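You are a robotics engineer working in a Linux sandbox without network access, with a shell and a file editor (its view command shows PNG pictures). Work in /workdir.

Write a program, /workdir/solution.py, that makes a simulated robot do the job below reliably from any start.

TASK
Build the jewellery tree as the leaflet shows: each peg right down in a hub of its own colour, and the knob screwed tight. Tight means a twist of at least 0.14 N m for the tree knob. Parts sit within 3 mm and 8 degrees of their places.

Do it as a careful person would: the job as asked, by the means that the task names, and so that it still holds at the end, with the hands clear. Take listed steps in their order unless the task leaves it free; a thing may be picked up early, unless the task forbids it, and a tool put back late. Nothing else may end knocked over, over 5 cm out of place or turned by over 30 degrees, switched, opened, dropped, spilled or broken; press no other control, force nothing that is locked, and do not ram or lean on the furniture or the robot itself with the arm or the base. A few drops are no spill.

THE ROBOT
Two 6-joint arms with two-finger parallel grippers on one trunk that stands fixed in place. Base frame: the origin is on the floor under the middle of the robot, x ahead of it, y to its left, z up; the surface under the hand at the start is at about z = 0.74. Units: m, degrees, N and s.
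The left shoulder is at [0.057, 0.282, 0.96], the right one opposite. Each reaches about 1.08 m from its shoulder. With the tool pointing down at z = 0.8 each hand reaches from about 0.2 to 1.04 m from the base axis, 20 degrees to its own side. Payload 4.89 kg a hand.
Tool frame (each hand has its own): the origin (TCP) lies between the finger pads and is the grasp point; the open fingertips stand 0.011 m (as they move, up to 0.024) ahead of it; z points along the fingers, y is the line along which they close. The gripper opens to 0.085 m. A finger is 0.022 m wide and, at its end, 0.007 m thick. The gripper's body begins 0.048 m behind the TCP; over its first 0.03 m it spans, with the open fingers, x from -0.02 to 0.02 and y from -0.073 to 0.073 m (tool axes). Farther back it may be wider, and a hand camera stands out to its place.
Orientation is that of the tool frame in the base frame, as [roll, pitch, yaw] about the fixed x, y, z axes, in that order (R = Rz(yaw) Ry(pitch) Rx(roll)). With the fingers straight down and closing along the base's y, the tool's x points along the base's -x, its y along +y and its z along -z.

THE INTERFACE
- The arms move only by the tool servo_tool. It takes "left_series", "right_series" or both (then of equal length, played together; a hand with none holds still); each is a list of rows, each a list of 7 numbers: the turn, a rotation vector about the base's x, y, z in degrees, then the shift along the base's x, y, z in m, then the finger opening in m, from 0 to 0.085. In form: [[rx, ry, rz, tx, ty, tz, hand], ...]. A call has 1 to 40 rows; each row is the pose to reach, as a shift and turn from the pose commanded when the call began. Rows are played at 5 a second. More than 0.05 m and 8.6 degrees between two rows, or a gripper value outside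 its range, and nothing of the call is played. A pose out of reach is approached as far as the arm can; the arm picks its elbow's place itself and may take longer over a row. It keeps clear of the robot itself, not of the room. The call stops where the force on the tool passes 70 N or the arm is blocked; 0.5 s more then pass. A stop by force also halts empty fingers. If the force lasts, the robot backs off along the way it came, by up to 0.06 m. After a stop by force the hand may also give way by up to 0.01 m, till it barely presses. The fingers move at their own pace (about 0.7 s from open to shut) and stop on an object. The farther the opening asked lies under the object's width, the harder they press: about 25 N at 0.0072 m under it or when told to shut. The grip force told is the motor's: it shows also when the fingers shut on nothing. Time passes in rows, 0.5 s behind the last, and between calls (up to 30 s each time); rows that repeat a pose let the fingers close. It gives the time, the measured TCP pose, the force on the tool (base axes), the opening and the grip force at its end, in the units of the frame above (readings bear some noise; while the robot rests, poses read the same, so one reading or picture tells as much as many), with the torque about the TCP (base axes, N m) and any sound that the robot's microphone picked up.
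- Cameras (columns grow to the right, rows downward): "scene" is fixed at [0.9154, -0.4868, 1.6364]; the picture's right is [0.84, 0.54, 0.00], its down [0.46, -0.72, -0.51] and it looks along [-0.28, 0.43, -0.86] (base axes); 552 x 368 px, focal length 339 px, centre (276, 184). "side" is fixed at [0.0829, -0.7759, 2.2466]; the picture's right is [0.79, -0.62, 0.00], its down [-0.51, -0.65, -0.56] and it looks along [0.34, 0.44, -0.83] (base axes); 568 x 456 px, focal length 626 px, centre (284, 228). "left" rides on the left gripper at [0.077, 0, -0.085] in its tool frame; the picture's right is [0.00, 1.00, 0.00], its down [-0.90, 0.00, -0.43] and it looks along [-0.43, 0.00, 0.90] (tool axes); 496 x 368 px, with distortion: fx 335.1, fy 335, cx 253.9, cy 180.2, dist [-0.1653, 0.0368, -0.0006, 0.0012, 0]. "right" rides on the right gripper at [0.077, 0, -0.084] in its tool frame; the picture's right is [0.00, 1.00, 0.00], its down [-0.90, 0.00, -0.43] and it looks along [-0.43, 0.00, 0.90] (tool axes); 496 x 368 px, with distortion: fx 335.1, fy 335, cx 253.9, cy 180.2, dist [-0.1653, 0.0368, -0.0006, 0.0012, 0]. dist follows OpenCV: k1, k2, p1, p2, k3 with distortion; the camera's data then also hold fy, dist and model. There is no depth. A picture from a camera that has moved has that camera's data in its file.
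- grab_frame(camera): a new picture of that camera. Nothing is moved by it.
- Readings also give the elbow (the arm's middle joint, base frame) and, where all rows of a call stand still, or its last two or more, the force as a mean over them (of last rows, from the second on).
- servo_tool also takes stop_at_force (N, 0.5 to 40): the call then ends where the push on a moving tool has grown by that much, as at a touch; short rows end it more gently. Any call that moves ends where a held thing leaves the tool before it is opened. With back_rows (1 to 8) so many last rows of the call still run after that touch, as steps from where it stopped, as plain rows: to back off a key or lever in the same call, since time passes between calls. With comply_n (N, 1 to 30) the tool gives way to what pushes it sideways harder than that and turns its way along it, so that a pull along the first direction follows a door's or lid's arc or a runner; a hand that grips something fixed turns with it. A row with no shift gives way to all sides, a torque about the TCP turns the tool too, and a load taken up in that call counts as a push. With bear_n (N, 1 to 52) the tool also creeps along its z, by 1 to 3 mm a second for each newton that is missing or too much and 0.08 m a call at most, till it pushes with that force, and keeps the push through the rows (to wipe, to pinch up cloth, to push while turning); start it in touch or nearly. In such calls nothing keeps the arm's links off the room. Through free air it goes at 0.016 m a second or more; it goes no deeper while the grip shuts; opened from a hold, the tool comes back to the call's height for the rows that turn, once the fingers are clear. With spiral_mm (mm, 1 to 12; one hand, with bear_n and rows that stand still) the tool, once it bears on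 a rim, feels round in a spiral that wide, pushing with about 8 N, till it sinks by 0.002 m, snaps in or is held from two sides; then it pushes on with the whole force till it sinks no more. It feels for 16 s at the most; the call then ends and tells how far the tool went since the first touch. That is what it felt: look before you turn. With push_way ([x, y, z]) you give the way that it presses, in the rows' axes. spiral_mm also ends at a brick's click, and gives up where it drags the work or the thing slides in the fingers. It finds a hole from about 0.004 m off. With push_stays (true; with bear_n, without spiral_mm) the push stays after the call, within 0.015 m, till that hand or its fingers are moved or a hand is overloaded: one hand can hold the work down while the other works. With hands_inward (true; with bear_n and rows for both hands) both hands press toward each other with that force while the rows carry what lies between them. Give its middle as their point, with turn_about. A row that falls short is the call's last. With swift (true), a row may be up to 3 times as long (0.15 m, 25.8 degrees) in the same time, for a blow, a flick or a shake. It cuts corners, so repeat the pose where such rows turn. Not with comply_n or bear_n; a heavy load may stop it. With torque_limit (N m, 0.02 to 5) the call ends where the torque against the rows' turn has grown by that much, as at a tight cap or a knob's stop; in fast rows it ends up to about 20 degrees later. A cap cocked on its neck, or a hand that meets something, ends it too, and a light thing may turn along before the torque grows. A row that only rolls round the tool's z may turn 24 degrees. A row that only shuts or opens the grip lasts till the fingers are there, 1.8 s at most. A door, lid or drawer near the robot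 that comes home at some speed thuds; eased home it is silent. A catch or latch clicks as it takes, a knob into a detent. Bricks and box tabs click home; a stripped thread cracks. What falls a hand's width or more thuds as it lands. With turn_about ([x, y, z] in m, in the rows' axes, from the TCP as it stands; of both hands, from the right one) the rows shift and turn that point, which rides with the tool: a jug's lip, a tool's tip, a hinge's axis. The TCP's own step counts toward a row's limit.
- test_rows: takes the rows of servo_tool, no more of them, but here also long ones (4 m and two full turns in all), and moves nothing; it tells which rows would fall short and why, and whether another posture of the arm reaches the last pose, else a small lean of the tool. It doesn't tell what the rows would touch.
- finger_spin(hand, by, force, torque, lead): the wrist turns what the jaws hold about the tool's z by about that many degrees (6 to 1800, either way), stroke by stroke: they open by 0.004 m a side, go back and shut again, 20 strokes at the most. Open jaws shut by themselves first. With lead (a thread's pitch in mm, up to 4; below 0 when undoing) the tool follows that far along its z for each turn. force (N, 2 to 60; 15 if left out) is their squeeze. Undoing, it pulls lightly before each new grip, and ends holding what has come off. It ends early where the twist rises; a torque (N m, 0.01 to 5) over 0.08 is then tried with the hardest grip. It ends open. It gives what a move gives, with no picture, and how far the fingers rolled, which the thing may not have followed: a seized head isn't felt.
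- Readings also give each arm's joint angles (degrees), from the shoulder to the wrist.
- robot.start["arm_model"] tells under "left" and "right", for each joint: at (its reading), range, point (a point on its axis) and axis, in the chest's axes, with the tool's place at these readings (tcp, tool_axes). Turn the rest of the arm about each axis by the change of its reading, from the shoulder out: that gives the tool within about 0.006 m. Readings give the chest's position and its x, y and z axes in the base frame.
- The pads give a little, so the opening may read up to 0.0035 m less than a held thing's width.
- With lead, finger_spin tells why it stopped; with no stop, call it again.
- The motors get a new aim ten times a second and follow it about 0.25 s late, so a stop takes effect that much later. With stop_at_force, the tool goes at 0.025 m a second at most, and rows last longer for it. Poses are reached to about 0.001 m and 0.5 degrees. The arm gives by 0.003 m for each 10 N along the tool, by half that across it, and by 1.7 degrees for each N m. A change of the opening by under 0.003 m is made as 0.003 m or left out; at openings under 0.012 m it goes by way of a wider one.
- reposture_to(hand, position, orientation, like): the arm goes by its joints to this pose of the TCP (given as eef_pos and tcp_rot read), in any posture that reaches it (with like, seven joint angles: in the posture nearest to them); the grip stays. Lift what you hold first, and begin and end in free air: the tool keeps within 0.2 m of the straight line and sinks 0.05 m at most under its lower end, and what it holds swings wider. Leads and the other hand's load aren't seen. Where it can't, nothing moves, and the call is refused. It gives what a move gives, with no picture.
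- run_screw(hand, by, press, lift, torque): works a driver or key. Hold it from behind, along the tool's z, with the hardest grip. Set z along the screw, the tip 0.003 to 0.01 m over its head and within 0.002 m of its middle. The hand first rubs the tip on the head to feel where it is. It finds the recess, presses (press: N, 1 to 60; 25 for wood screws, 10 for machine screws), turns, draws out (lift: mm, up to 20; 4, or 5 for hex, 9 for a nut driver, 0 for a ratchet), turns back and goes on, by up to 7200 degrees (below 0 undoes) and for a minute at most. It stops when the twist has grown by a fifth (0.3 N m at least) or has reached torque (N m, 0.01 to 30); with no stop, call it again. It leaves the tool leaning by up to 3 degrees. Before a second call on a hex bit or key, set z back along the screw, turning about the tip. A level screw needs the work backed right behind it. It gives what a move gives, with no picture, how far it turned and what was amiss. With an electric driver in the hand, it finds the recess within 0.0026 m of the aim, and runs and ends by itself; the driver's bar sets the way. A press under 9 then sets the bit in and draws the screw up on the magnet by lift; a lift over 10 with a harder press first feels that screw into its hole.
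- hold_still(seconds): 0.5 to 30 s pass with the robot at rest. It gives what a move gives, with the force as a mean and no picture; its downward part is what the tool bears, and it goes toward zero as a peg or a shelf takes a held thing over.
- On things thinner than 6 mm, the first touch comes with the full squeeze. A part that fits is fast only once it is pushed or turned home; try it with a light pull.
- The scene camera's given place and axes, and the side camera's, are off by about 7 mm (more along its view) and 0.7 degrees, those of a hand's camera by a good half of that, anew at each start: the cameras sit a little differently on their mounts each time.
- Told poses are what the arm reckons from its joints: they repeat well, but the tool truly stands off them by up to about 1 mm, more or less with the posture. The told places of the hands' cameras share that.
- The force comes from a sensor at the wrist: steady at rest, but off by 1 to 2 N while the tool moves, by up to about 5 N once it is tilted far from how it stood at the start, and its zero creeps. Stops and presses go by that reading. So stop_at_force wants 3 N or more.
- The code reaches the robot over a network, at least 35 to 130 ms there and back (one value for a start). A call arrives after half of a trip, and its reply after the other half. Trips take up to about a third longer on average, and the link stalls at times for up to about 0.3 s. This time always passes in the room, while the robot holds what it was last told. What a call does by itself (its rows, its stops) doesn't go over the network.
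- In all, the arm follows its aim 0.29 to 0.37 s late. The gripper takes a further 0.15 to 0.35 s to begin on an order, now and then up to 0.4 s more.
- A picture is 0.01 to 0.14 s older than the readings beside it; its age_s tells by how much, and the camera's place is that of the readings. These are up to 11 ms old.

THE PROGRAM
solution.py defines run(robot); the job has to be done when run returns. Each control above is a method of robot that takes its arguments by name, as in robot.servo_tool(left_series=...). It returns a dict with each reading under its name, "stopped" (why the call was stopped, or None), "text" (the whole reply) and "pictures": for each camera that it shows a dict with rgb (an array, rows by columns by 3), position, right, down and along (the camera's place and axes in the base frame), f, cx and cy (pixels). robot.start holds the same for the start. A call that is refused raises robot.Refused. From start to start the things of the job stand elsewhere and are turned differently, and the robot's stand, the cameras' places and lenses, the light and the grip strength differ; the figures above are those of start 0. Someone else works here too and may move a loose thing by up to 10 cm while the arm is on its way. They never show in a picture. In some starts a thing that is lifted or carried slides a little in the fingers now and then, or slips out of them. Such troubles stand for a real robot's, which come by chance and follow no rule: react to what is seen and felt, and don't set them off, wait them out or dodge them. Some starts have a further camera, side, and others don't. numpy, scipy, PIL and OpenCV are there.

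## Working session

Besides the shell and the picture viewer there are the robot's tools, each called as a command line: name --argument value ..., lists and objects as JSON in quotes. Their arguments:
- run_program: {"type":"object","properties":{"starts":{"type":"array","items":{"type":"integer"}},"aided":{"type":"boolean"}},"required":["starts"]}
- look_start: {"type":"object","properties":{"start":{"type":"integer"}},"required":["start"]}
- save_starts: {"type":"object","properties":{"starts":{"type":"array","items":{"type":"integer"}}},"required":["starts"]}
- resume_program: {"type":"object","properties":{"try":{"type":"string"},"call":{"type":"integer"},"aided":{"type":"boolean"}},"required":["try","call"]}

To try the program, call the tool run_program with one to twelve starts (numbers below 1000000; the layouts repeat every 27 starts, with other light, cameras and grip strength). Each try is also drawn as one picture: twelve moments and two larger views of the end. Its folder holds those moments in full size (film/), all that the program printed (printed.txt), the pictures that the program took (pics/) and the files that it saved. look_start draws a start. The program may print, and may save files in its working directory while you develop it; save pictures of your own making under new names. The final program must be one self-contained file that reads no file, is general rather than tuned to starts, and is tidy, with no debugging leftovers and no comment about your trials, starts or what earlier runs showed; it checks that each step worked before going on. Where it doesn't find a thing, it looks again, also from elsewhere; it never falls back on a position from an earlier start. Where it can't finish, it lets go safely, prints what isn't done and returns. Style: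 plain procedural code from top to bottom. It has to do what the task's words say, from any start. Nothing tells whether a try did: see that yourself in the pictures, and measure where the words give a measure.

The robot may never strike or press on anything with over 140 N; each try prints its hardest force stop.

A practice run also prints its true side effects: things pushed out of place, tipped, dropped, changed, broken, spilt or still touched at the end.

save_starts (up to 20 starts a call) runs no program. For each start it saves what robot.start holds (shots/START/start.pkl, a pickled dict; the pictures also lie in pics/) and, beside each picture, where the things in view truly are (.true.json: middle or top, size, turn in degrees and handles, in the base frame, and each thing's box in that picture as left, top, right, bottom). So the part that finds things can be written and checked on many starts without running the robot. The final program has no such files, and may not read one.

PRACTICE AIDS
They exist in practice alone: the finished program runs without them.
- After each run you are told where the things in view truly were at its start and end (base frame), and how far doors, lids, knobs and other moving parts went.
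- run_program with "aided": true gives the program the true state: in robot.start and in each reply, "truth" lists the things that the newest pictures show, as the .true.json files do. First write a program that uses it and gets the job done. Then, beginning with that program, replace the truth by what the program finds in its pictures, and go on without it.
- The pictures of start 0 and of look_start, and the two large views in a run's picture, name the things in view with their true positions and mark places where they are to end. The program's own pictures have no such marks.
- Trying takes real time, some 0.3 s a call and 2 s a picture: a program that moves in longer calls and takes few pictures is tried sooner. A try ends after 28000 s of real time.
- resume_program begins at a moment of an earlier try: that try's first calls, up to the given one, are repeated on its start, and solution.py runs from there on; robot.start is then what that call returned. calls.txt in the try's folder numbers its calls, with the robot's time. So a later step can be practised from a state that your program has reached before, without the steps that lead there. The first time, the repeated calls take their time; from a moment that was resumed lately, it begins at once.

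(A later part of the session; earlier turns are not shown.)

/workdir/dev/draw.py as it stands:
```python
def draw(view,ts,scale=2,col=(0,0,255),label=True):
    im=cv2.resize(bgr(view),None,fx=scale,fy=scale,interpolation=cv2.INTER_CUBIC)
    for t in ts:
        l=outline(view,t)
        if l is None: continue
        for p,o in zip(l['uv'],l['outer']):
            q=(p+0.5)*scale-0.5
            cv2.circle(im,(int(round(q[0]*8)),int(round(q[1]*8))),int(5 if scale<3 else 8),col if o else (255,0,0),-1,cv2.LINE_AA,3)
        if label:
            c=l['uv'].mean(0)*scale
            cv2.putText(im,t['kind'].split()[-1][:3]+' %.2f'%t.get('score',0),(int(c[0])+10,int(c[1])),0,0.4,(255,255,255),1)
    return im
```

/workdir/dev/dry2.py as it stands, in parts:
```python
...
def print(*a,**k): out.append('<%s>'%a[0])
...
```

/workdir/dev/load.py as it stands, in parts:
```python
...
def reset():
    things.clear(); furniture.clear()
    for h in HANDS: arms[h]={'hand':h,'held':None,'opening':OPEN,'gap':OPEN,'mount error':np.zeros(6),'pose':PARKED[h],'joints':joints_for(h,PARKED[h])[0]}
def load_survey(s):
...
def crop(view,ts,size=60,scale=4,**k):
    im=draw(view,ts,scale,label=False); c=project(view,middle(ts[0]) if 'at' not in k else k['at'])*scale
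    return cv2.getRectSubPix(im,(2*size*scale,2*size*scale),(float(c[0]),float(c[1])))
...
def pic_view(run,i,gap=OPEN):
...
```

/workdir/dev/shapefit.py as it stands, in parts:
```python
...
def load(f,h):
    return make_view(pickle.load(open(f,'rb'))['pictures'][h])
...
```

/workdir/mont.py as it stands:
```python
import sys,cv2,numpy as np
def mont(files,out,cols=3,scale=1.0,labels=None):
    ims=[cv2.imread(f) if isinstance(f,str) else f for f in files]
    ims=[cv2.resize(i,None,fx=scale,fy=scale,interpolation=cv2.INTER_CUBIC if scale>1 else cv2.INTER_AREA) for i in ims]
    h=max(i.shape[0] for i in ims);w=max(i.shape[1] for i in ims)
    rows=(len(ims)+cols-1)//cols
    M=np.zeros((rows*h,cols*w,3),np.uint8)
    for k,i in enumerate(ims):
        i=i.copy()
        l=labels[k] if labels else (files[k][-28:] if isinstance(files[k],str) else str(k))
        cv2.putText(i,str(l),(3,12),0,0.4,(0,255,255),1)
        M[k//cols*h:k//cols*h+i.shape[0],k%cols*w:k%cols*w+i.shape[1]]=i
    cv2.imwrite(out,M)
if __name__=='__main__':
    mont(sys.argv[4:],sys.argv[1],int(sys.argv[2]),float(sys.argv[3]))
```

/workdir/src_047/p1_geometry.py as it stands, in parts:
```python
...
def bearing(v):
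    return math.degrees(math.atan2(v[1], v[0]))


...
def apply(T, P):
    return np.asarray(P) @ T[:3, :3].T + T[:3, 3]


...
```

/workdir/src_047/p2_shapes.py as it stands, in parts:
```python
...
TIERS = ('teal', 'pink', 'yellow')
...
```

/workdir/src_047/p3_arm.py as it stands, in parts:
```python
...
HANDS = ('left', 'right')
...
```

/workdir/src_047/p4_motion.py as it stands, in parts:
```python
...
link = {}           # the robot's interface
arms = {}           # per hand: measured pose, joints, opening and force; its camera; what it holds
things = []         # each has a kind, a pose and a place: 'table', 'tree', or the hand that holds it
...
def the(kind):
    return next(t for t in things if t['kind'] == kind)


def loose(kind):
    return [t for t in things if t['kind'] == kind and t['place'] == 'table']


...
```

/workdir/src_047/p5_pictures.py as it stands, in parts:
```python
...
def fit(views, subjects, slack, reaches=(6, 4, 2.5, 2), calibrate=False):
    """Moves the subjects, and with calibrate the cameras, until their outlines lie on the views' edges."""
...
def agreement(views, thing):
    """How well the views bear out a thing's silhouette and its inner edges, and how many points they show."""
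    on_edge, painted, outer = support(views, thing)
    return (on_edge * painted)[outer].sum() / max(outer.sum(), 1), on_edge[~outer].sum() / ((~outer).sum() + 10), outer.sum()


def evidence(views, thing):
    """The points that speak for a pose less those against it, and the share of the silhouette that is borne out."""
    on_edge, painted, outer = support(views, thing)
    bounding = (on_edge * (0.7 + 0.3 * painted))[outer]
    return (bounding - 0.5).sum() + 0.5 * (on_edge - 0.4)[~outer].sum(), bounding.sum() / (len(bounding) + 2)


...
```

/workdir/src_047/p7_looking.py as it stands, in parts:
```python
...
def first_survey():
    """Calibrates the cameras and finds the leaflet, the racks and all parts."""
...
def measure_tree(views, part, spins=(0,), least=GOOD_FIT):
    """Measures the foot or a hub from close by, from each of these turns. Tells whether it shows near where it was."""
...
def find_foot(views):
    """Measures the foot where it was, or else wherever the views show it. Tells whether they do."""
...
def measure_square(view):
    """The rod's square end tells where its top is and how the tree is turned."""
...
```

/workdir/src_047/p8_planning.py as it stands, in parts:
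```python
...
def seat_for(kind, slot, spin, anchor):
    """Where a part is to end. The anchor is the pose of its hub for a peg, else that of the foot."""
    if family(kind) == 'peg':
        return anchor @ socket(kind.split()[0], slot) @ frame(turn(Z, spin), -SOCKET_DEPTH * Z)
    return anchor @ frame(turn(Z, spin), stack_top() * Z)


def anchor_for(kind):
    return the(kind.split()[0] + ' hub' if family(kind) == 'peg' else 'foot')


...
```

run_program --starts '[126,127,128,129,130,131,132,133,134,135]'

```text
start 126: the program ran to its end; ended at 1974 s after 933 calls; force stops 0; side effects: none; picture: runs/047_start126/film.png
truly, at the start (base frame, m): marble tree foot middle [0.706, -0.029, 0.874], turned -69.0 degrees; ring dish middle [0.543, 0.037, 0.752], turned 15.0 degrees; brass spacer middle [0.857, 0.031, 0.758], turned 60.0 degrees; teal tree peg middle [0.567, 0.381, 0.759], turned -76.0 degrees; teal tree peg middle [0.577, 0.338, 0.759], turned -76.0 degrees; teal tree peg middle [0.587, 0.299, 0.759], turned -76.0 degrees; teal tree peg middle [0.597, 0.256, 0.759], turned -76.0 degrees; teal tree hub middle [0.752, -0.209, 0.757], turned 49.0 degrees; brass spacer middle [0.566, -0.133, 0.758], turned 46.0 degrees; pink tree peg middle [0.714, 0.376, 0.759], turned -71.0 degrees; pink tree peg middle [0.728, 0.336, 0.759], turned -71.0 degrees; pink tree peg middle [0.742, 0.294, 0.759], turned -71.0 degrees; pink tree peg middle [0.755, 0.254, 0.759], turned -71.0 degrees; pink tree hub middle [0.853, -0.266, 0.757], turned 37.0 degrees; brass spacer middle [0.591, 0.13, 0.758], turned -86.0 degrees; yellow tree peg middle [0.527, -0.261, 0.759], turned -92.0 degrees
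truly, at the end (base frame, m): marble tree foot middle [0.706, -0.029, 0.874], turned -68.0 degrees; ring dish middle [0.705, -0.029, 0.774], turned 36.0 degrees; brass spacer middle [0.706, -0.03, 0.944], turned -21.0 degrees; teal tree peg middle [0.758, -0.052, 0.867], turned 171.0 degrees; teal tree peg middle [0.683, -0.082, 0.867], turned 170.0 degrees; teal tree peg middle [0.653, -0.006, 0.867], turned 32.0 degrees; teal tree peg middle [0.728, 0.023, 0.867], turned -38.0 degrees; teal tree hub middle [0.705, -0.029, 0.839], turned 111.0 degrees; brass spacer middle [0.706, -0.029, 0.804], turned 65.0 degrees; pink tree peg middle [0.659, -0.047, 0.931], turned 98.0 degrees; pink tree peg middle [0.688, 0.017, 0.931], turned 8.0 degrees; pink tree peg middle [0.752, -0.011, 0.931], turned -75.0 degrees; pink tree peg middle [0.723, -0.076, 0.931], turned -149.0 degrees; pink tree hub middle [0.706, -0.029, 0.909], turned 21.0 degrees; brass spacer middle [0.706, -0.03, 0.874], turned -64.0 degrees; yellow tree peg middle [0.667, -0.014, 0.994], turned 80.0 degrees
Mishap: the tree is not where it was.
Mishap: the tree is not where it was.
Mishap: the tree is not where it was.
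Mishap: the yellow hub sits askew in the fingers.
The yellow hub did not go into its place; lining it up again.
The tree is built.

start 127: the program ran to its end; ended at 1407 s after 680 calls; force stops 0; side effects: none; picture: runs/047_start127/film.png
truly, at the start (base frame, m): marble tree foot middle [0.579, -0.153, 0.874], turned -139.0 degrees; ring dish middle [0.596, 0.035, 0.752], turned -105.0 degrees; brass spacer middle [0.734, -0.359, 0.758], turned 146.0 degrees; teal tree peg middle [0.536, 0.294, 0.759], turned -85.0 degrees; teal tree peg middle [0.539, 0.25, 0.759], turned -85.0 degrees; teal tree peg middle [0.542, 0.211, 0.759], turned -85.0 degrees; teal tree peg middle [0.546, 0.167, 0.759], turned -85.0 degrees; teal tree hub middle [0.748, -0.136, 0.757], turned -61.0 degrees; brass spacer middle [0.74, -0.297, 0.758], turned -16.0 degrees; pink tree peg middle [0.822, 0.292, 0.759], turned -77.0 degrees; pink tree peg middle [0.831, 0.252, 0.759], turned -77.0 degrees; pink tree peg middle [0.841, 0.208, 0.759], turned -77.0 degrees; pink tree peg middle [0.85, 0.167, 0.759], turned -77.0 degrees; pink tree hub middle [0.936, -0.121, 0.757], turned -54.0 degrees; brass spacer middle [0.839, -0.144, 0.758], turned 176.0 degrees; yellow tree peg middle [0.63, -0.31, 0.759], turned -82.0 degrees
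truly, at the end (base frame, m): marble tree foot middle [0.578, -0.152, 0.874], turned -139.0 degrees; ring dish middle [0.579, -0.152, 0.774], turned 17.0 degrees; brass spacer middle [0.579, -0.152, 0.944], turned -150.0 degrees; teal tree peg middle [0.635, -0.155, 0.867], turned -158.0 degrees; teal tree peg middle [0.574, -0.209, 0.867], turned -174.0 degrees; teal tree peg middle [0.521, -0.148, 0.867], turned 38.0 degrees; teal tree peg middle [0.581, -0.095, 0.867], turned -19.0 degrees; teal tree hub middle [0.578, -0.152, 0.839], turned -49.0 degrees; brass spacer middle [0.579, -0.153, 0.804], turned 131.0 degrees; pink tree peg middle [0.546, -0.114, 0.931], turned 32.0 degrees; pink tree peg middle [0.541, -0.184, 0.931], turned 156.0 degrees; pink tree peg middle [0.616, -0.119, 0.931], turned -77.0 degrees; pink tree peg middle [0.611, -0.189, 0.931], turned -167.0 degrees; pink tree hub middle [0.578, -0.152, 0.909], turned -49.0 degrees; brass spacer middle [0.578, -0.151, 0.874], turned 158.0 degrees; yellow tree peg middle [0.62, -0.155, 0.994], turned -104.0 degrees
Mishap: the dish slipped out of the right hand.
The tree is built.

start 128: the program ran to its end; ended at 1548 s after 702 calls; force stops 0; side effects: none; picture: runs/047_start128/film.png
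truly, at the start (base frame, m): marble tree foot middle [0.759, -0.131, 0.874], turned -103.0 degrees; ring dish middle [0.615, 0.025, 0.752], turned 90.0 degrees; brass spacer middle [0.544, -0.235, 0.758], turned 179.0 degrees; teal tree peg middle [0.66, 0.291, 0.759], turned -112.0 degrees; teal tree peg middle [0.643, 0.25, 0.759], turned -112.0 degrees; teal tree peg middle [0.628, 0.213, 0.759], turned -112.0 degrees; teal tree peg middle [0.612, 0.172, 0.759], turned -112.0 degrees; teal tree hub middle [0.91, -0.225, 0.757], turned 17.0 degrees; brass spacer middle [0.587, -0.196, 0.758], turned -152.0 degrees; pink tree peg middle [0.779, 0.273, 0.759], turned -70.0 degrees; pink tree peg middle [0.793, 0.234, 0.759], turned -70.0 degrees; pink tree peg middle [0.808, 0.192, 0.759], turned -70.0 degrees; pink tree peg middle [0.822, 0.152, 0.759], turned -70.0 degrees; pink tree hub middle [0.834, -0.375, 0.757], turned 100.0 degrees; brass spacer middle [0.991, -0.119, 0.758], turned -62.0 degrees; yellow tree peg middle [0.613, -0.372, 0.759], turned -62.0 degrees
truly, at the end (base frame, m): marble tree foot middle [0.684, -0.042, 0.874], turned -97.0 degrees; ring dish middle [0.684, -0.042, 0.774], turned 84.0 degrees; brass spacer middle [0.684, -0.042, 0.804], turned 173.0 degrees; teal tree peg middle [0.648, 0.002, 0.867], turned 20.0 degrees; teal tree peg middle [0.728, -0.006, 0.867], turned -53.0 degrees; teal tree peg middle [0.639, -0.078, 0.867], turned 144.0 degrees; teal tree peg middle [0.72, -0.087, 0.867], turned -73.0 degrees; teal tree hub middle [0.684, -0.042, 0.839], turned -6.0 degrees; brass spacer middle [0.684, -0.042, 0.874], turned -159.0 degrees; pink tree peg middle [0.635, -0.036, 0.931], turned 75.0 degrees; pink tree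 peg middle [0.678, -0.091, 0.931], turned 163.0 degrees; pink tree peg middle [0.691, 0.007, 0.931], turned -14.0 degrees; pink tree peg middle [0.733, -0.048, 0.931], turned -121.0 degrees; pink tree hub middle [0.684, -0.042, 0.909], turned -97.0 degrees; brass spacer middle [0.683, -0.042, 0.944], turned -102.0 degrees; yellow tree peg middle [0.717, -0.017, 0.994], turned -25.0 degrees
The yellow peg did not go into its place; lining it up again.
The tree is built.

start 129: the program ran to its end; ended at 1597 s after 778 calls; force stops 0; side effects: none; picture: runs/047_start129/film.png
truly, at the start (base frame, m): marble tree foot middle [0.69, 0.031, 0.874], turned -74.0 degrees; ring dish middle [0.512, 0.193, 0.752], turned -14.0 degrees; brass spacer middle [0.544, 0.043, 0.758], turned 124.0 degrees; teal tree peg middle [0.542, 0.443, 0.759], turned -117.0 degrees; teal tree peg middle [0.522, 0.403, 0.759], turned -117.0 degrees; teal tree peg middle [0.504, 0.368, 0.759], turned -117.0 degrees; teal tree peg middle [0.484, 0.328, 0.759], turned -117.0 degrees; teal tree hub middle [0.484, -0.061, 0.757], turned 20.0 degrees; brass spacer middle [0.681, 0.232, 0.758], turned -107.0 degrees; pink tree peg middle [0.751, 0.416, 0.759], turned -99.0 degrees; pink tree peg middle [0.744, 0.374, 0.759], turned -99.0 degrees; pink tree peg middle [0.737, 0.331, 0.759], turned -99.0 degrees; pink tree peg middle [0.73, 0.289, 0.759], turned -99.0 degrees; pink tree hub middle [0.711, -0.166, 0.757], turned 156.0 degrees; brass spacer middle [0.782, -0.244, 0.758], turned -118.0 degrees; yellow tree peg middle [0.568, -0.214, 0.759], turned -79.0 degrees
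truly, at the end (base frame, m): marble tree foot middle [0.689, 0.031, 0.874], turned -73.0 degrees; ring dish middle [0.688, 0.032, 0.774], turned 3.0 degrees; brass spacer middle [0.688, 0.031, 0.944], turned 140.0 degrees; teal tree peg middle [0.638, 0.058, 0.867], turned 34.0 degrees; teal tree peg middle [0.715, 0.082, 0.867], turned -33.0 degrees; teal tree peg middle [0.661, -0.019, 0.867], turned 158.0 degrees; teal tree peg middle [0.739, 0.004, 0.867], turned -123.0 degrees; teal tree hub middle [0.688, 0.031, 0.839], turned 17.0 degrees; brass spacer middle [0.688, 0.031, 0.804], turned -90.0 degrees; pink tree peg middle [0.736, 0.045, 0.931], turned -82.0 degrees; pink tree peg middle [0.703, -0.016, 0.931], turned -170.0 degrees; pink tree peg middle [0.674, 0.078, 0.931], turned 49.0 degrees; pink tree peg middle [0.641, 0.017, 0.931], turned 111.0 degrees; pink tree hub middle [0.689, 0.031, 0.909], turned 107.0 degrees; brass spacer middle [0.688, 0.031, 0.874], turned -100.0 degrees; yellow tree peg middle [0.708, 0.068, 0.994], turned -23.0 degrees
The pink peg did not go into its place; lining it up again.
Mishap: the yellow hub slipped out of the right hand.
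No good grip on the knob; looking again.
The knob is not where it was; looking for it.
The tree is built.

start 130: the program ran to its end; ended at 1404 s after 659 calls; force stops 0; side effects: none; picture: runs/047_start130/film.png
truly, at the start (base frame, m): marble tree foot middle [0.694, -0.015, 0.874], turned -109.0 degrees; ring dish middle [0.504, -0.175, 0.752], turned 34.0 degrees; brass spacer middle [0.528, 0.109, 0.758], turned 101.0 degrees; teal tree peg middle [0.599, 0.347, 0.759], turned -91.0 degrees; teal tree peg middle [0.598, 0.303, 0.759], turned -91.0 degrees; teal tree peg middle [0.598, 0.263, 0.759], turned -91.0 degrees; teal tree peg middle [0.597, 0.219, 0.759], turned -91.0 degrees; teal tree hub middle [0.791, -0.16, 0.757], turned 10.0 degrees; brass spacer middle [0.449, -0.358, 0.758], turned 120.0 degrees; pink tree peg middle [0.724, 0.333, 0.759], turned -88.0 degrees; pink tree peg middle [0.726, 0.291, 0.759], turned -88.0 degrees; pink tree peg middle [0.728, 0.247, 0.759], turned -88.0 degrees; pink tree peg middle [0.73, 0.205, 0.759], turned -88.0 degrees; pink tree hub middle [0.647, -0.173, 0.757], turned -150.0 degrees; brass spacer middle [0.715, -0.488, 0.758], turned 106.0 degrees; yellow tree peg middle [0.518, -0.304, 0.759], turned -82.0 degrees
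truly, at the end (base frame, m): marble tree foot middle [0.695, -0.016, 0.874], turned -108.0 degrees; ring dish middle [0.694, -0.016, 0.774], turned 15.0 degrees; brass spacer middle [0.694, -0.015, 0.804], turned 84.0 degrees; teal tree peg middle [0.666, 0.034, 0.867], turned 15.0 degrees; teal tree peg middle [0.723, -0.065, 0.867], turned -102.0 degrees; teal tree peg middle [0.744, 0.013, 0.867], turned -84.0 degrees; teal tree peg middle [0.645, -0.044, 0.867], turned 99.0 degrees; teal tree hub middle [0.695, -0.016, 0.839], turned -105.0 degrees; brass spacer middle [0.695, -0.015, 0.944], turned 147.0 degrees; pink tree peg middle [0.647, -0.003, 0.931], turned 77.0 degrees; pink tree peg middle [0.742, -0.029, 0.931], turned -159.0 degrees; pink tree peg middle [0.682, -0.063, 0.931], turned 167.0 degrees; pink tree peg middle [0.708, 0.032, 0.931], turned -14.0 degrees; pink tree hub middle [0.695, -0.016, 0.909], turned -105.0 degrees; brass spacer middle [0.695, -0.016, 0.874], turned 102.0 degrees; yellow tree peg middle [0.732, 0.003, 0.994], turned -21.0 degrees
The tree is built.

start 131: the program ran to its end; ended at 1544 s after 692 calls; force stops 0; side effects: none; picture: runs/047_start131/film.png
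truly, at the start (base frame, m): marble tree foot middle [0.711, -0.09, 0.874], turned -87.0 degrees; ring dish middle [0.552, 0.006, 0.752], turned 100.0 degrees; brass spacer middle [0.746, -0.448, 0.758], turned 59.0 degrees; teal tree peg middle [0.576, 0.306, 0.759], turned -73.0 degrees; teal tree peg middle [0.589, 0.264, 0.759], turned -73.0 degrees; teal tree peg middle [0.601, 0.226, 0.759], turned -73.0 degrees; teal tree peg middle [0.614, 0.184, 0.759], turned -73.0 degrees; teal tree hub middle [0.643, -0.232, 0.757], turned 145.0 degrees; brass spacer middle [0.59, -0.156, 0.758], turned 69.0 degrees; pink tree peg middle [0.762, 0.272, 0.759], turned -81.0 degrees; pink tree peg middle [0.768, 0.23, 0.759], turned -81.0 degrees; pink tree peg middle [0.775, 0.186, 0.759], turned -81.0 degrees; pink tree peg middle [0.782, 0.145, 0.759], turned -81.0 degrees; pink tree hub middle [0.783, -0.37, 0.757], turned 128.0 degrees; brass spacer middle [0.512, -0.111, 0.758], turned -14.0 degrees; yellow tree peg middle [0.566, -0.345, 0.759], turned -83.0 degrees
truly, at the end (base frame, m): marble tree foot middle [0.678, -0.039, 0.874], turned -86.0 degrees; ring dish middle [0.678, -0.039, 0.774], turned 21.0 degrees; brass spacer middle [0.678, -0.039, 0.944], turned -177.0 degrees; teal tree peg middle [0.721, -0.076, 0.867], turned -164.0 degrees; teal tree peg middle [0.64, -0.081, 0.867], turned 158.0 degrees; teal tree peg middle [0.635, 0.0, 0.867], turned 11.0 degrees; teal tree peg middle [0.716, 0.005, 0.867], turned -57.0 degrees; teal tree hub middle [0.678, -0.038, 0.839], turned 94.0 degrees; brass spacer middle [0.678, -0.039, 0.874], turned -14.0 degrees; pink tree peg middle [0.675, 0.011, 0.931], turned -9.0 degrees; pink tree peg middle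 [0.727, -0.036, 0.931], turned -99.0 degrees; pink tree peg middle [0.681, -0.088, 0.931], turned -168.0 degrees; pink tree peg middle [0.628, -0.042, 0.931], turned 103.0 degrees; pink tree hub middle [0.678, -0.039, 0.909], turned -176.0 degrees; brass spacer middle [0.677, -0.039, 0.804], turned -103.0 degrees; yellow tree peg middle [0.705, -0.007, 0.994], turned -33.0 degrees
The pink peg did not go into its place; lining it up again.
The tree is built.

start 132: the program ran to its end; ended at 1720 s after 754 calls; force stops 0; side effects: none; picture: runs/047_start132/film.png
truly, at the start (base frame, m): marble tree foot middle [0.95, -0.032, 0.874], turned -104.0 degrees; ring dish middle [0.772, 0.134, 0.752], turned 150.0 degrees; brass spacer middle [0.66, 0.185, 0.758], turned 180.0 degrees; teal tree peg middle [0.66, 0.424, 0.759], turned -119.0 degrees; teal tree peg middle [0.638, 0.385, 0.759], turned -119.0 degrees; teal tree peg middle [0.618, 0.351, 0.759], turned -119.0 degrees; teal tree peg middle [0.597, 0.312, 0.759], turned -119.0 degrees; teal tree hub middle [0.651, -0.041, 0.757], turned -63.0 degrees; brass spacer middle [0.653, 0.101, 0.758], turned -35.0 degrees; pink tree peg middle [0.811, 0.465, 0.759], turned -93.0 degrees; pink tree peg middle [0.809, 0.423, 0.759], turned -93.0 degrees; pink tree peg middle [0.807, 0.379, 0.759], turned -93.0 degrees; pink tree peg middle [0.804, 0.337, 0.759], turned -93.0 degrees; pink tree hub middle [0.89, -0.182, 0.757], turned 178.0 degrees; brass spacer middle [0.75, -0.146, 0.758], turned 8.0 degrees; yellow tree peg middle [0.623, -0.162, 0.759], turned -89.0 degrees
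truly, at the end (base frame, m): marble tree foot middle [0.702, -0.02, 0.874], turned -104.0 degrees; ring dish middle [0.702, -0.02, 0.774], turned 78.0 degrees; brass spacer middle [0.702, -0.02, 0.874], turned 164.0 degrees; teal tree peg middle [0.673, 0.03, 0.867], turned 4.0 degrees; teal tree peg middle [0.653, -0.049, 0.867], turned 148.0 degrees; teal tree peg middle [0.751, 0.01, 0.867], turned -83.0 degrees; teal tree peg middle [0.731, -0.069, 0.867], turned -83.0 degrees; teal tree hub middle [0.702, -0.019, 0.839], turned -104.0 degrees; pink tree peg middle [0.69, -0.068, 0.931], turned 159.0 degrees; pink tree peg middle [0.714, 0.028, 0.931], turned -37.0 degrees; pink tree peg middle [0.654, -0.008, 0.931], turned 95.0 degrees; pink tree peg middle [0.75, -0.032, 0.931], turned -114.0 degrees; pink tree hub middle [0.702, -0.02, 0.909], turned 76.0 degrees; brass spacer middle [0.703, -0.019, 0.944], turned -67.0 degrees; yellow tree peg middle [0.666, -0.041, 0.994], turned 129.0 degrees; yellow tree peg middle [0.738, 0.001, 0.994], turned -27.0 degrees
No good grip on the pink hub; looking again.
The pink hub is not where it was; looking for it.
The tree is built.

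start 133: the program ran to its end; ended at 1354 s after 642 calls; force stops 0; side effects: none; picture: runs/047_start133/film.png
truly, at the start (base frame, m): marble tree foot middle [0.677, 0.047, 0.874], turned -95.0 degrees; ring dish middle [0.518, 0.128, 0.752], turned 34.0 degrees; brass spacer middle [0.608, -0.132, 0.758], turned 146.0 degrees; teal tree peg middle [0.571, 0.362, 0.759], turned -74.0 degrees; teal tree peg middle [0.583, 0.319, 0.759], turned -74.0 degrees; teal tree peg middle [0.594, 0.281, 0.759], turned -74.0 degrees; teal tree peg middle [0.606, 0.239, 0.759], turned -74.0 degrees; teal tree hub middle [0.777, -0.079, 0.757], turned -177.0 degrees; brass spacer middle [0.496, 0.011, 0.758], turned 55.0 degrees; pink tree peg middle [0.754, 0.429, 0.759], turned -85.0 degrees; pink tree peg middle [0.757, 0.387, 0.759], turned -85.0 degrees; pink tree peg middle [0.761, 0.343, 0.759], turned -85.0 degrees; pink tree peg middle [0.765, 0.301, 0.759], turned -85.0 degrees; pink tree hub middle [0.705, -0.182, 0.757], turned -80.0 degrees; brass spacer middle [0.527, -0.052, 0.758], turned 114.0 degrees; yellow tree peg middle [0.567, -0.235, 0.759], turned -71.0 degrees
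truly, at the end (base frame, m): marble tree foot middle [0.676, 0.046, 0.874], turned -96.0 degrees; ring dish middle [0.675, 0.046, 0.774], turned 119.0 degrees; brass spacer middle [0.676, 0.046, 0.874], turned 50.0 degrees; teal tree peg middle [0.711, 0.002, 0.867], turned 176.0 degrees; teal tree peg middle [0.719, 0.083, 0.867], turned -66.0 degrees; teal tree peg middle [0.639, 0.091, 0.867], turned 4.0 degrees; teal tree peg middle [0.631, 0.01, 0.867], turned 114.0 degrees; teal tree hub middle [0.675, 0.046, 0.839], turned -96.0 degrees; pink tree peg middle [0.673, -0.003, 0.931], turned 176.0 degrees; pink tree peg middle [0.678, 0.095, 0.931], turned 0.0 degrees; pink tree peg middle [0.725, 0.043, 0.931], turned -87.0 degrees; pink tree peg middle [0.626, 0.049, 0.931], turned 78.0 degrees; pink tree hub middle [0.675, 0.046, 0.909], turned -93.0 degrees; brass spacer middle [0.675, 0.047, 0.944], turned 15.0 degrees; yellow tree peg middle [0.708, 0.074, 0.994], turned -23.0 degrees; yellow tree peg middle [0.648, 0.079, 0.994], turned 39.0 degrees
The tree is built.

start 134: the program ran to its end; ended at 1642 s after 751 calls; force stops 0; side effects: none; picture: runs/047_start134/film.png
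truly, at the start (base frame, m): marble tree foot middle [0.811, -0.044, 0.874], turned -93.0 degrees; ring dish middle [0.654, 0.02, 0.752], turned 31.0 degrees; brass spacer middle [0.935, -0.054, 0.758], turned 122.0 degrees; teal tree peg middle [0.643, 0.302, 0.759], turned -94.0 degrees; teal tree peg middle [0.64, 0.258, 0.759], turned -94.0 degrees; teal tree peg middle [0.638, 0.219, 0.759], turned -94.0 degrees; teal tree peg middle [0.635, 0.174, 0.759], turned -94.0 degrees; teal tree hub middle [0.901, -0.191, 0.757], turned -125.0 degrees; brass spacer middle [0.976, -0.181, 0.758], turned -110.0 degrees; pink tree peg middle [0.785, 0.309, 0.759], turned -53.0 degrees; pink tree peg middle [0.81, 0.276, 0.759], turned -53.0 degrees; pink tree peg middle [0.837, 0.24, 0.759], turned -53.0 degrees; pink tree peg middle [0.862, 0.207, 0.759], turned -53.0 degrees; pink tree hub middle [0.925, -0.307, 0.757], turned 132.0 degrees; brass spacer middle [0.888, 0.091, 0.758], turned 152.0 degrees; yellow tree peg middle [0.65, -0.304, 0.759], turned -103.0 degrees
truly, at the end (base frame, m): marble tree foot middle [0.702, -0.016, 0.874], turned -94.0 degrees; ring dish middle [0.702, -0.016, 0.774], turned 31.0 degrees; brass spacer middle [0.702, -0.015, 0.944], turned 69.0 degrees; teal tree peg middle [0.745, 0.022, 0.867], turned -64.0 degrees; teal tree peg middle [0.74, -0.059, 0.867], turned -33.0 degrees; teal tree peg middle [0.659, -0.054, 0.867], turned 131.0 degrees; teal tree peg middle [0.665, 0.027, 0.867], turned 18.0 degrees; teal tree hub middle [0.702, -0.016, 0.839], turned 176.0 degrees; brass spacer middle [0.702, -0.016, 0.804], turned -113.0 degrees; pink tree peg middle [0.652, -0.013, 0.931], turned 79.0 degrees; pink tree peg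 middle [0.699, -0.066, 0.931], turned 169.0 degrees; pink tree peg middle [0.705, 0.033, 0.931], turned 10.0 degrees; pink tree peg middle [0.751, -0.019, 0.931], turned -75.0 degrees; pink tree hub middle [0.702, -0.016, 0.909], turned 87.0 degrees; brass spacer middle [0.701, -0.016, 0.874], turned -167.0 degrees; yellow tree peg middle [0.67, -0.044, 0.994], turned 143.0 degrees
The pink peg did not go into its place; lining it up again.
The tree is built.

start 135: the program ran to its end; ended at 1513 s after 686 calls; force stops 0; side effects: none; picture: runs/047_start135/film.png
truly, at the start (base frame, m): marble tree foot middle [0.712, 0.017, 0.874], turned 2.0 degrees; ring dish middle [0.572, 0.0, 0.752], turned 99.0 degrees; brass spacer middle [0.838, -0.265, 0.758], turned -9.0 degrees; teal tree peg middle [0.638, 0.267, 0.759], turned -98.0 degrees; teal tree peg middle [0.632, 0.223, 0.759], turned -98.0 degrees; teal tree peg middle [0.626, 0.184, 0.759], turned -98.0 degrees; teal tree peg middle [0.62, 0.14, 0.759], turned -98.0 degrees; teal tree hub middle [0.745, -0.109, 0.757], turned 119.0 degrees; brass spacer middle [0.597, -0.156, 0.758], turned -48.0 degrees; pink tree peg middle [0.799, 0.293, 0.759], turned -99.0 degrees; pink tree peg middle [0.793, 0.251, 0.759], turned -99.0 degrees; pink tree peg middle [0.786, 0.207, 0.759], turned -99.0 degrees; pink tree peg middle [0.78, 0.166, 0.759], turned -99.0 degrees; pink tree hub middle [0.854, -0.336, 0.757], turned -85.0 degrees; brass spacer middle [0.888, -0.206, 0.758], turned 10.0 degrees; yellow tree peg middle [0.606, -0.255, 0.759], turned -103.0 degrees
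truly, at the end (base frame, m): marble tree foot middle [0.713, 0.016, 0.874], turned 3.0 degrees; ring dish middle [0.713, 0.016, 0.774], turned 13.0 degrees; brass spacer middle [0.713, 0.016, 0.874], turned 84.0 degrees; teal tree peg middle [0.751, 0.058, 0.867], turned -56.0 degrees; teal tree peg middle [0.67, 0.055, 0.867], turned 52.0 degrees; teal tree peg middle [0.674, -0.026, 0.867], turned 161.0 degrees; teal tree peg middle [0.754, -0.023, 0.867], turned -129.0 degrees; teal tree hub middle [0.712, 0.016, 0.839], turned -178.0 degrees; brass spacer middle [0.712, 0.016, 0.804], turned -135.0 degrees; pink tree peg middle [0.715, -0.034, 0.931], turned -171.0 degrees; pink tree peg middle [0.663, 0.013, 0.931], turned 97.0 degrees; pink tree peg middle [0.71, 0.065, 0.931], turned 25.0 degrees; pink tree peg middle [0.762, 0.018, 0.931], turned -66.0 degrees; pink tree hub middle [0.712, 0.016, 0.909], turned 3.0 degrees; brass spacer middle [0.713, 0.015, 0.944], turned 102.0 degrees; yellow tree peg middle [0.685, -0.016, 0.994], turned 148.0 degrees
The tree is built.
```

```bash
cd /workdir && cmp solution.py tmp/final_047.py && echo same && cat > /tmp/v.py <<'EOF'
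import glob,cv2,numpy as np,json
def tag(im,s): cv2.putText(im,str(s),(4,16),0,0.55,(255,255,255),2); return im
A=[];B=[]
for s in range(126,136):
    fs=sorted(glob.glob(f'runs/047_start{s}/pics/*.png'),key=lambda f:int(f.split('/')[-1].split('_')[0]))
    A.append(tag(cv2.resize(cv2.imread(fs[-1]),None,fx=0.8,fy=0.8,interpolation=cv2.INTER_AREA),s))
    top=[f for f in fs if (d:=json.load(open(f[:-3]+'json')))['along'][2]<-0.995 and d['position'][2]>1.17 and abs(d['position'][2]-1.178)<0.003]
    B.append(tag(cv2.resize(cv2.imread(top[-1]),None,fx=0.8,fy=0.8,interpolation=cv2.INTER_AREA),s))
for L,n in ((A,'knobs047'),(B,'tops047')):
    L+= [L[0]*0]*2
    cv2.imwrite(f'tmp/{n}.png',np.vstack([np.hstack(L[i:i+4]) for i in range(0,12,4)]))
EOF
python /tmp/v.py; ls runs/047_start126/film | tail -4
```

```text
same
08_1154s.png
09_1351s.png
10_1666s.png
11_1974s.png
```

View /workdir/tmp/knobs047.png

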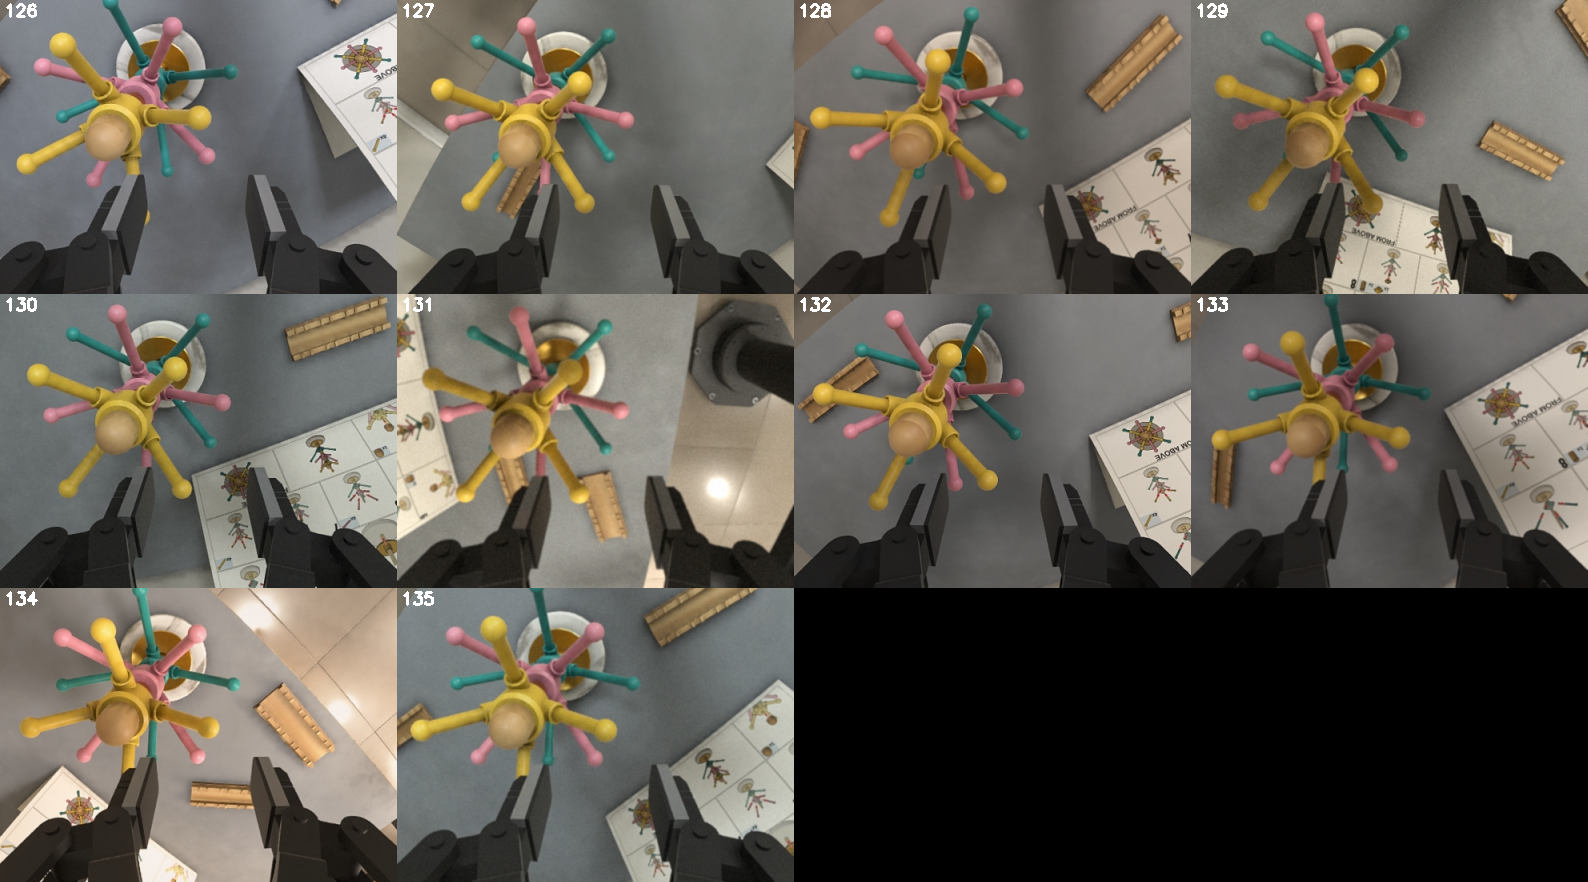

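View /workdir/tmp/tops047.png

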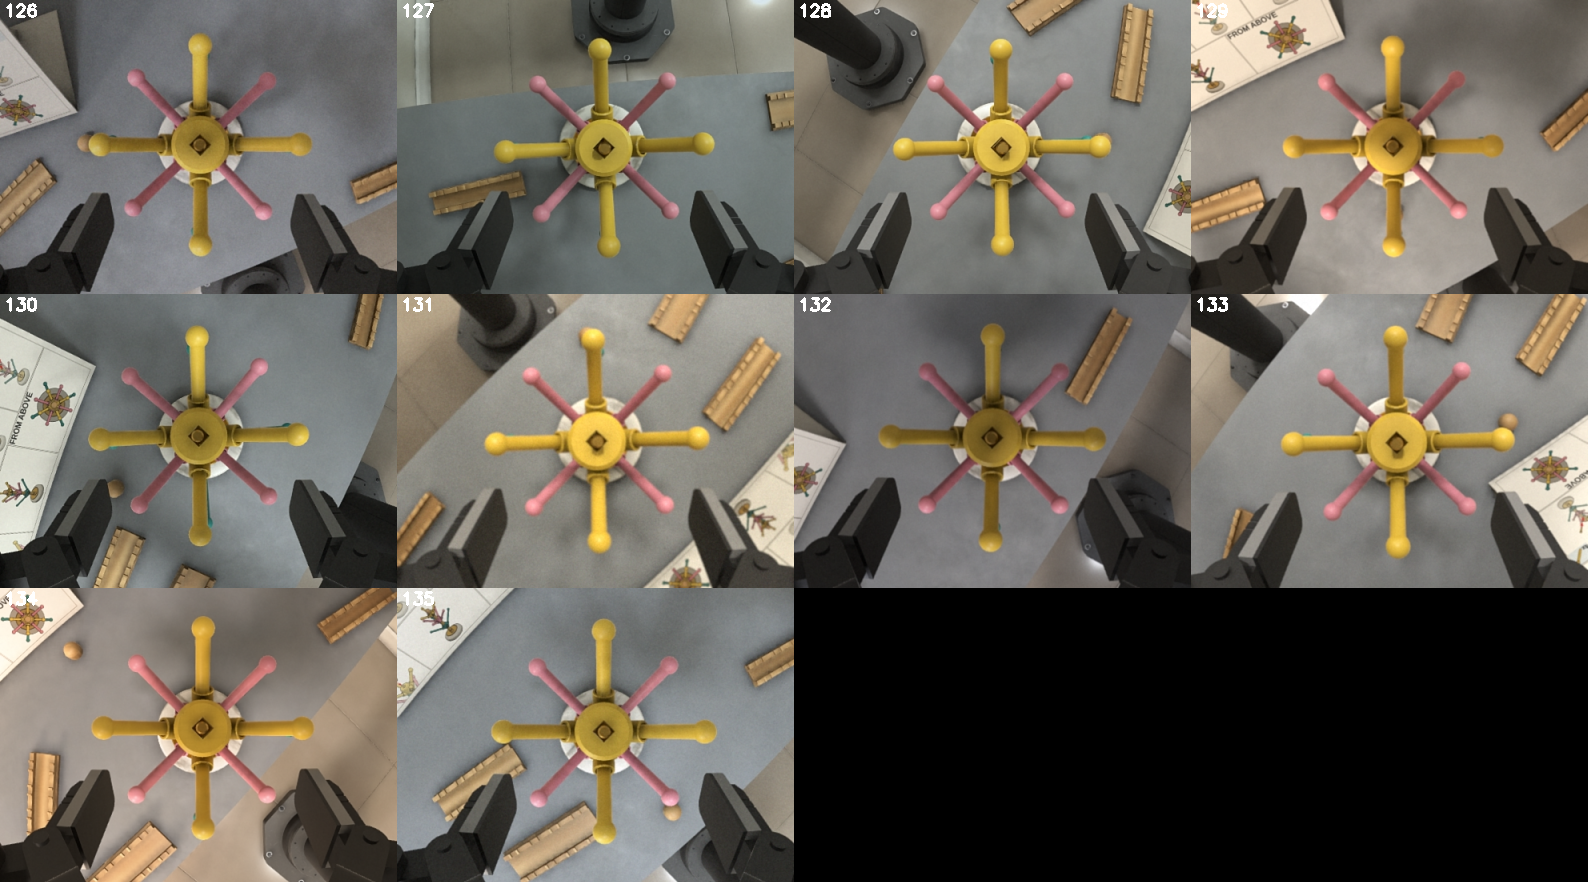

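```bash
cd /workdir && cat > /tmp/v.py <<'EOF'
exec(open('/workdir/dev/load.py').read())
reset()
ids=sorted(int(f.split('/')[-1].split('_')[0]) for f in glob.glob('runs/047_start126/pics/*.png'))
out=[]
for i in ids:
    if i==0: continue
    v=pic_view('047_start126',i); z=v['tool'][2,3]
    out.append('.' if abs(z-1.085)<0.003 and v['told'][2,2]>-0.9995 else '%d%s(%.2f)'%(i,v['hand'][0],z))
print(' '.join(out))
EOF
python /tmp/v.py; cat dev/pics.py
```

```text
. . . . . . . . . . 36l(1.04) 42r(0.84) 50r(1.07) 52r(1.07) 75l(0.84) 82l(1.07) 85l(1.07) 106r(0.85) 113r(1.07) 115r(1.07) 140l(0.85) 148l(0.92) 150l(0.98) 175l(0.85) 182l(0.98) 184l(0.92) 210l(0.84) 217l(0.94) 220l(0.96) 244l(0.85) 253l(0.91) 255l(0.99) 281l(1.04) 284r(1.04) 288r(0.84) 294r(1.07) 296r(1.07) 314r(0.85) 322r(1.07) 324r(1.08) 341l(0.85) 348l(1.02) 351l(1.00) 377l(0.85) 383l(1.03) 385l(1.01) 406l(0.85) 412l(1.02) 414l(1.04) 442l(0.85) 450l(1.02) 452l(1.04) 479l(1.04) 482l(1.04) 485r(0.84) 492r(1.07) 494r(1.07) 509r(0.85) 516r(1.07) 518r(1.07) . . . . . . . . . . 550l(1.04) 553l(1.04) 556r(0.85) 562r(1.07) 564r(1.08) . . . . . . . . . . 595l(1.04) 599l(1.04) 602r(0.85) 609r(1.07) 611r(1.07) . . . . . . . . . . 643l(1.04) 646l(1.04) 650r(0.85) 656r(1.07) 658r(1.08) . . . . . . . . . . 689l(1.04) 692l(1.04) 695r(0.85) 701r(1.08) 703r(1.07) 713r(1.08) 715r(1.08) 731r(0.85) 740r(1.07) . 763l(0.85) 774l(0.85) 788r(0.85) 795r(1.07) 797r(1.09) 822l(0.85) 834l(0.85) 847r(0.85) 855r(1.08) 857r(1.08) 885l(0.85) 896l(0.85) 907l(0.85) 922r(0.85) 928r(1.06) 930r(1.10) 956r(1.07) 959r(1.07) 962l(0.84) 969l(1.09) 971l(1.09) 995l(1.09) 997l(1.09)
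import glob,cv2,sys,numpy as np
run=sys.argv[1]; want=[int(a) for a in sys.argv[2:]]
ims=[]
for i in want:
    f=glob.glob(f'runs/{run}/pics/{i:03d}_*.png')[0]
    im=cv2.imread(f); cv2.putText(im,f.split('/')[-1],(5,20),0,0.6,(0,0,255),2); ims.append(im)
while len(ims)%3: ims.append(ims[0]*0)
cv2.imwrite('tmp/a.png',np.vstack([np.hstack(ims[k:k+3]) for k in range(0,len(ims),3)]))
```

```bash
cd /workdir && python dev/pics.py 047_start126 516 518 562 564 656 658 701 703 713
```

```text
(no output)
```

View /workdir/tmp/a.png

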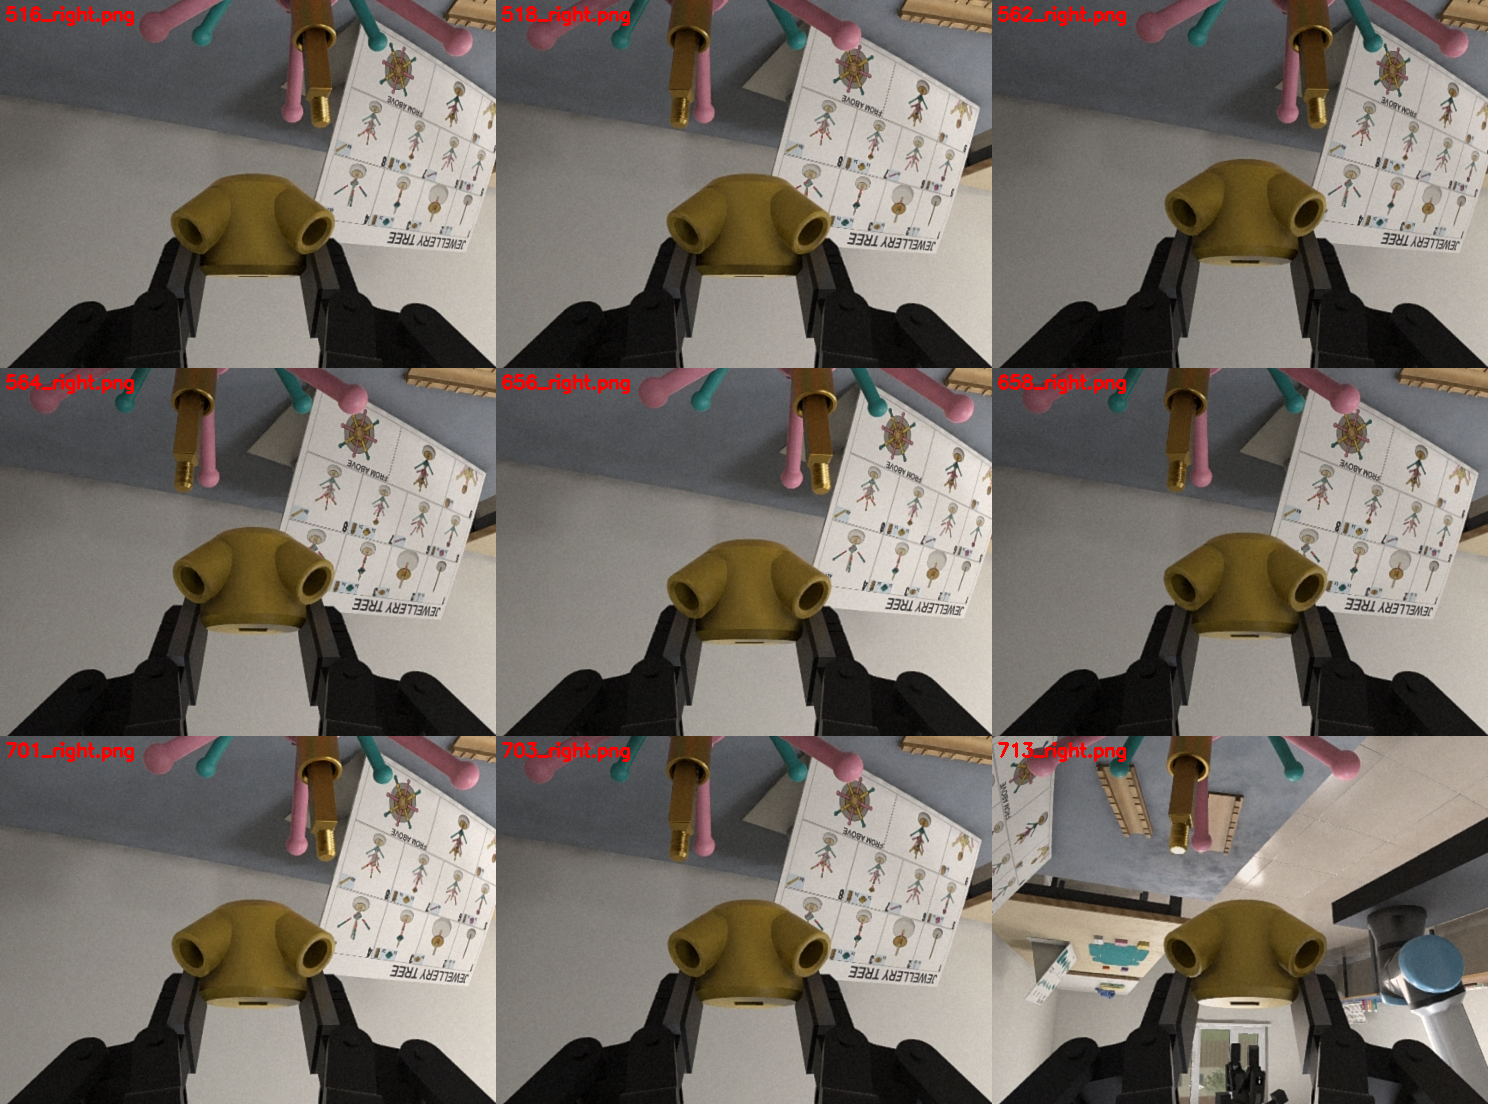

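```bash
cd /workdir && cat > /tmp/v.py <<'EOF'
exec(open('/workdir/dev/load.py').read())
reset(); R='047_start126'
ids=sorted(int(f.split('/')[-1].split('_')[0]) for f in glob.glob(f'runs/{R}/pics/*.png'))
ids=[i for i in ids if i>0][:10]
views=[pic_view(R,i) for i in ids]
def overviews(s): return views
first_survey()
foot=the('foot')
v=pic_view(R,36); find_foot([v]); measure_square(v); print(foot['pose'][:2,3],bearing(foot['pose'][:3,0]))
def put(kind,slot=0):
    t=loose(kind)[0]; t.update(pose=seat_for(kind,slot,0,anchor_for(kind)['pose']),slot=slot); t['place']='tree'
put('dish')
for c in TIERS[:2]:
    put('spacer'); put(c+' hub')
    for k in range(4): put(c+' peg',k)
put('spacer')
v=pic_view(R,550); find_foot([v]); measure_square(v); measure_tree([v],the('pink hub'),least=0.5); print(foot['pose'][:2,3],bearing(foot['pose'][:3,0]))
for t in things: t.pop('view',None)
pickle.dump((things,{h:arms[h]['mount error'] for h in HANDS},link['worktop']),open('tmp/s126.pkl','wb'))
EOF
python /tmp/v.py; cat > /tmp/w.py <<'EOF'
exec(open('/workdir/dev/load.py').read())
reset(); R='047_start126'
things[:],M,link['worktop']=pickle.load(open('tmp/s126.pkl','rb'))
for h in HANDS: arms[h]['mount error']=M[h]
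foot=the('foot'); before=foot['pose']; ims=[]
for pair in ((492,494),(516,518),(562,564),(609,611),(701,703),(713,715)):
    views=[pic_view(R,i,0.039) for i in pair]
    for reaches in ((14, 9, 6, 4, 2.5, 2),(6,4,2.5,2)):
        foot['pose']=before
        fit(views,[foot],np.diag([0.005, 0.005, 0.001, 0.1, 0.1, 0.2]),reaches)
        print(pair,reaches[0],(foot['pose']-before)[:3,3]*1000,np.round(evidence(views,foot),2),agreement(views,foot)[2])
        if pair[0] in (516,701) and reaches[0]==14: ims+=[crop(v,[foot],50,4,at=apply(before,(0,0,0.248))) for v in views]
cv2.imwrite('tmp/a.png',np.hstack(ims))
EOF
python /tmp/w.py
```

```text
[ 0.707 -0.029] 20.48145898472877
[ 0.707 -0.03 ] 20.468989284922497
(492, 494) 14 [ 4.588  1.201 -0.81 ] [30.48  0.6 ] 144
(492, 494) 6 [-0.626  0.294  1.848] [68.47  0.87] 143
(516, 518) 14 [ 4.839  1.103 -1.173] [24.84  0.58] 147
(516, 518) 6 [-0.318  0.524  1.571] [69.19  0.87] 143
(562, 564) 14 [ 4.06   0.889 -0.579] [25.    0.57] 144
(562, 564) 6 [-0.777  0.313  1.907] [67.87  0.87] 142
(609, 611) 14 [ 4.274  1.001 -0.834] [26.64  0.57] 146
(609, 611) 6 [-0.794  0.365  1.851] [73.56  0.9 ] 142
(701, 703) 14 [ 4.446  0.914 -0.841] [32.62  0.61] 145
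(701, 703) 6 [-0.765  0.257  1.893] [69.26  0.88] 142
(713, 715) 14 [-1.017  0.397  1.366] [75.15  0.91] 143
(713, 715) 6 [-1.016  0.397  1.365] [75.16  0.91] 143
```

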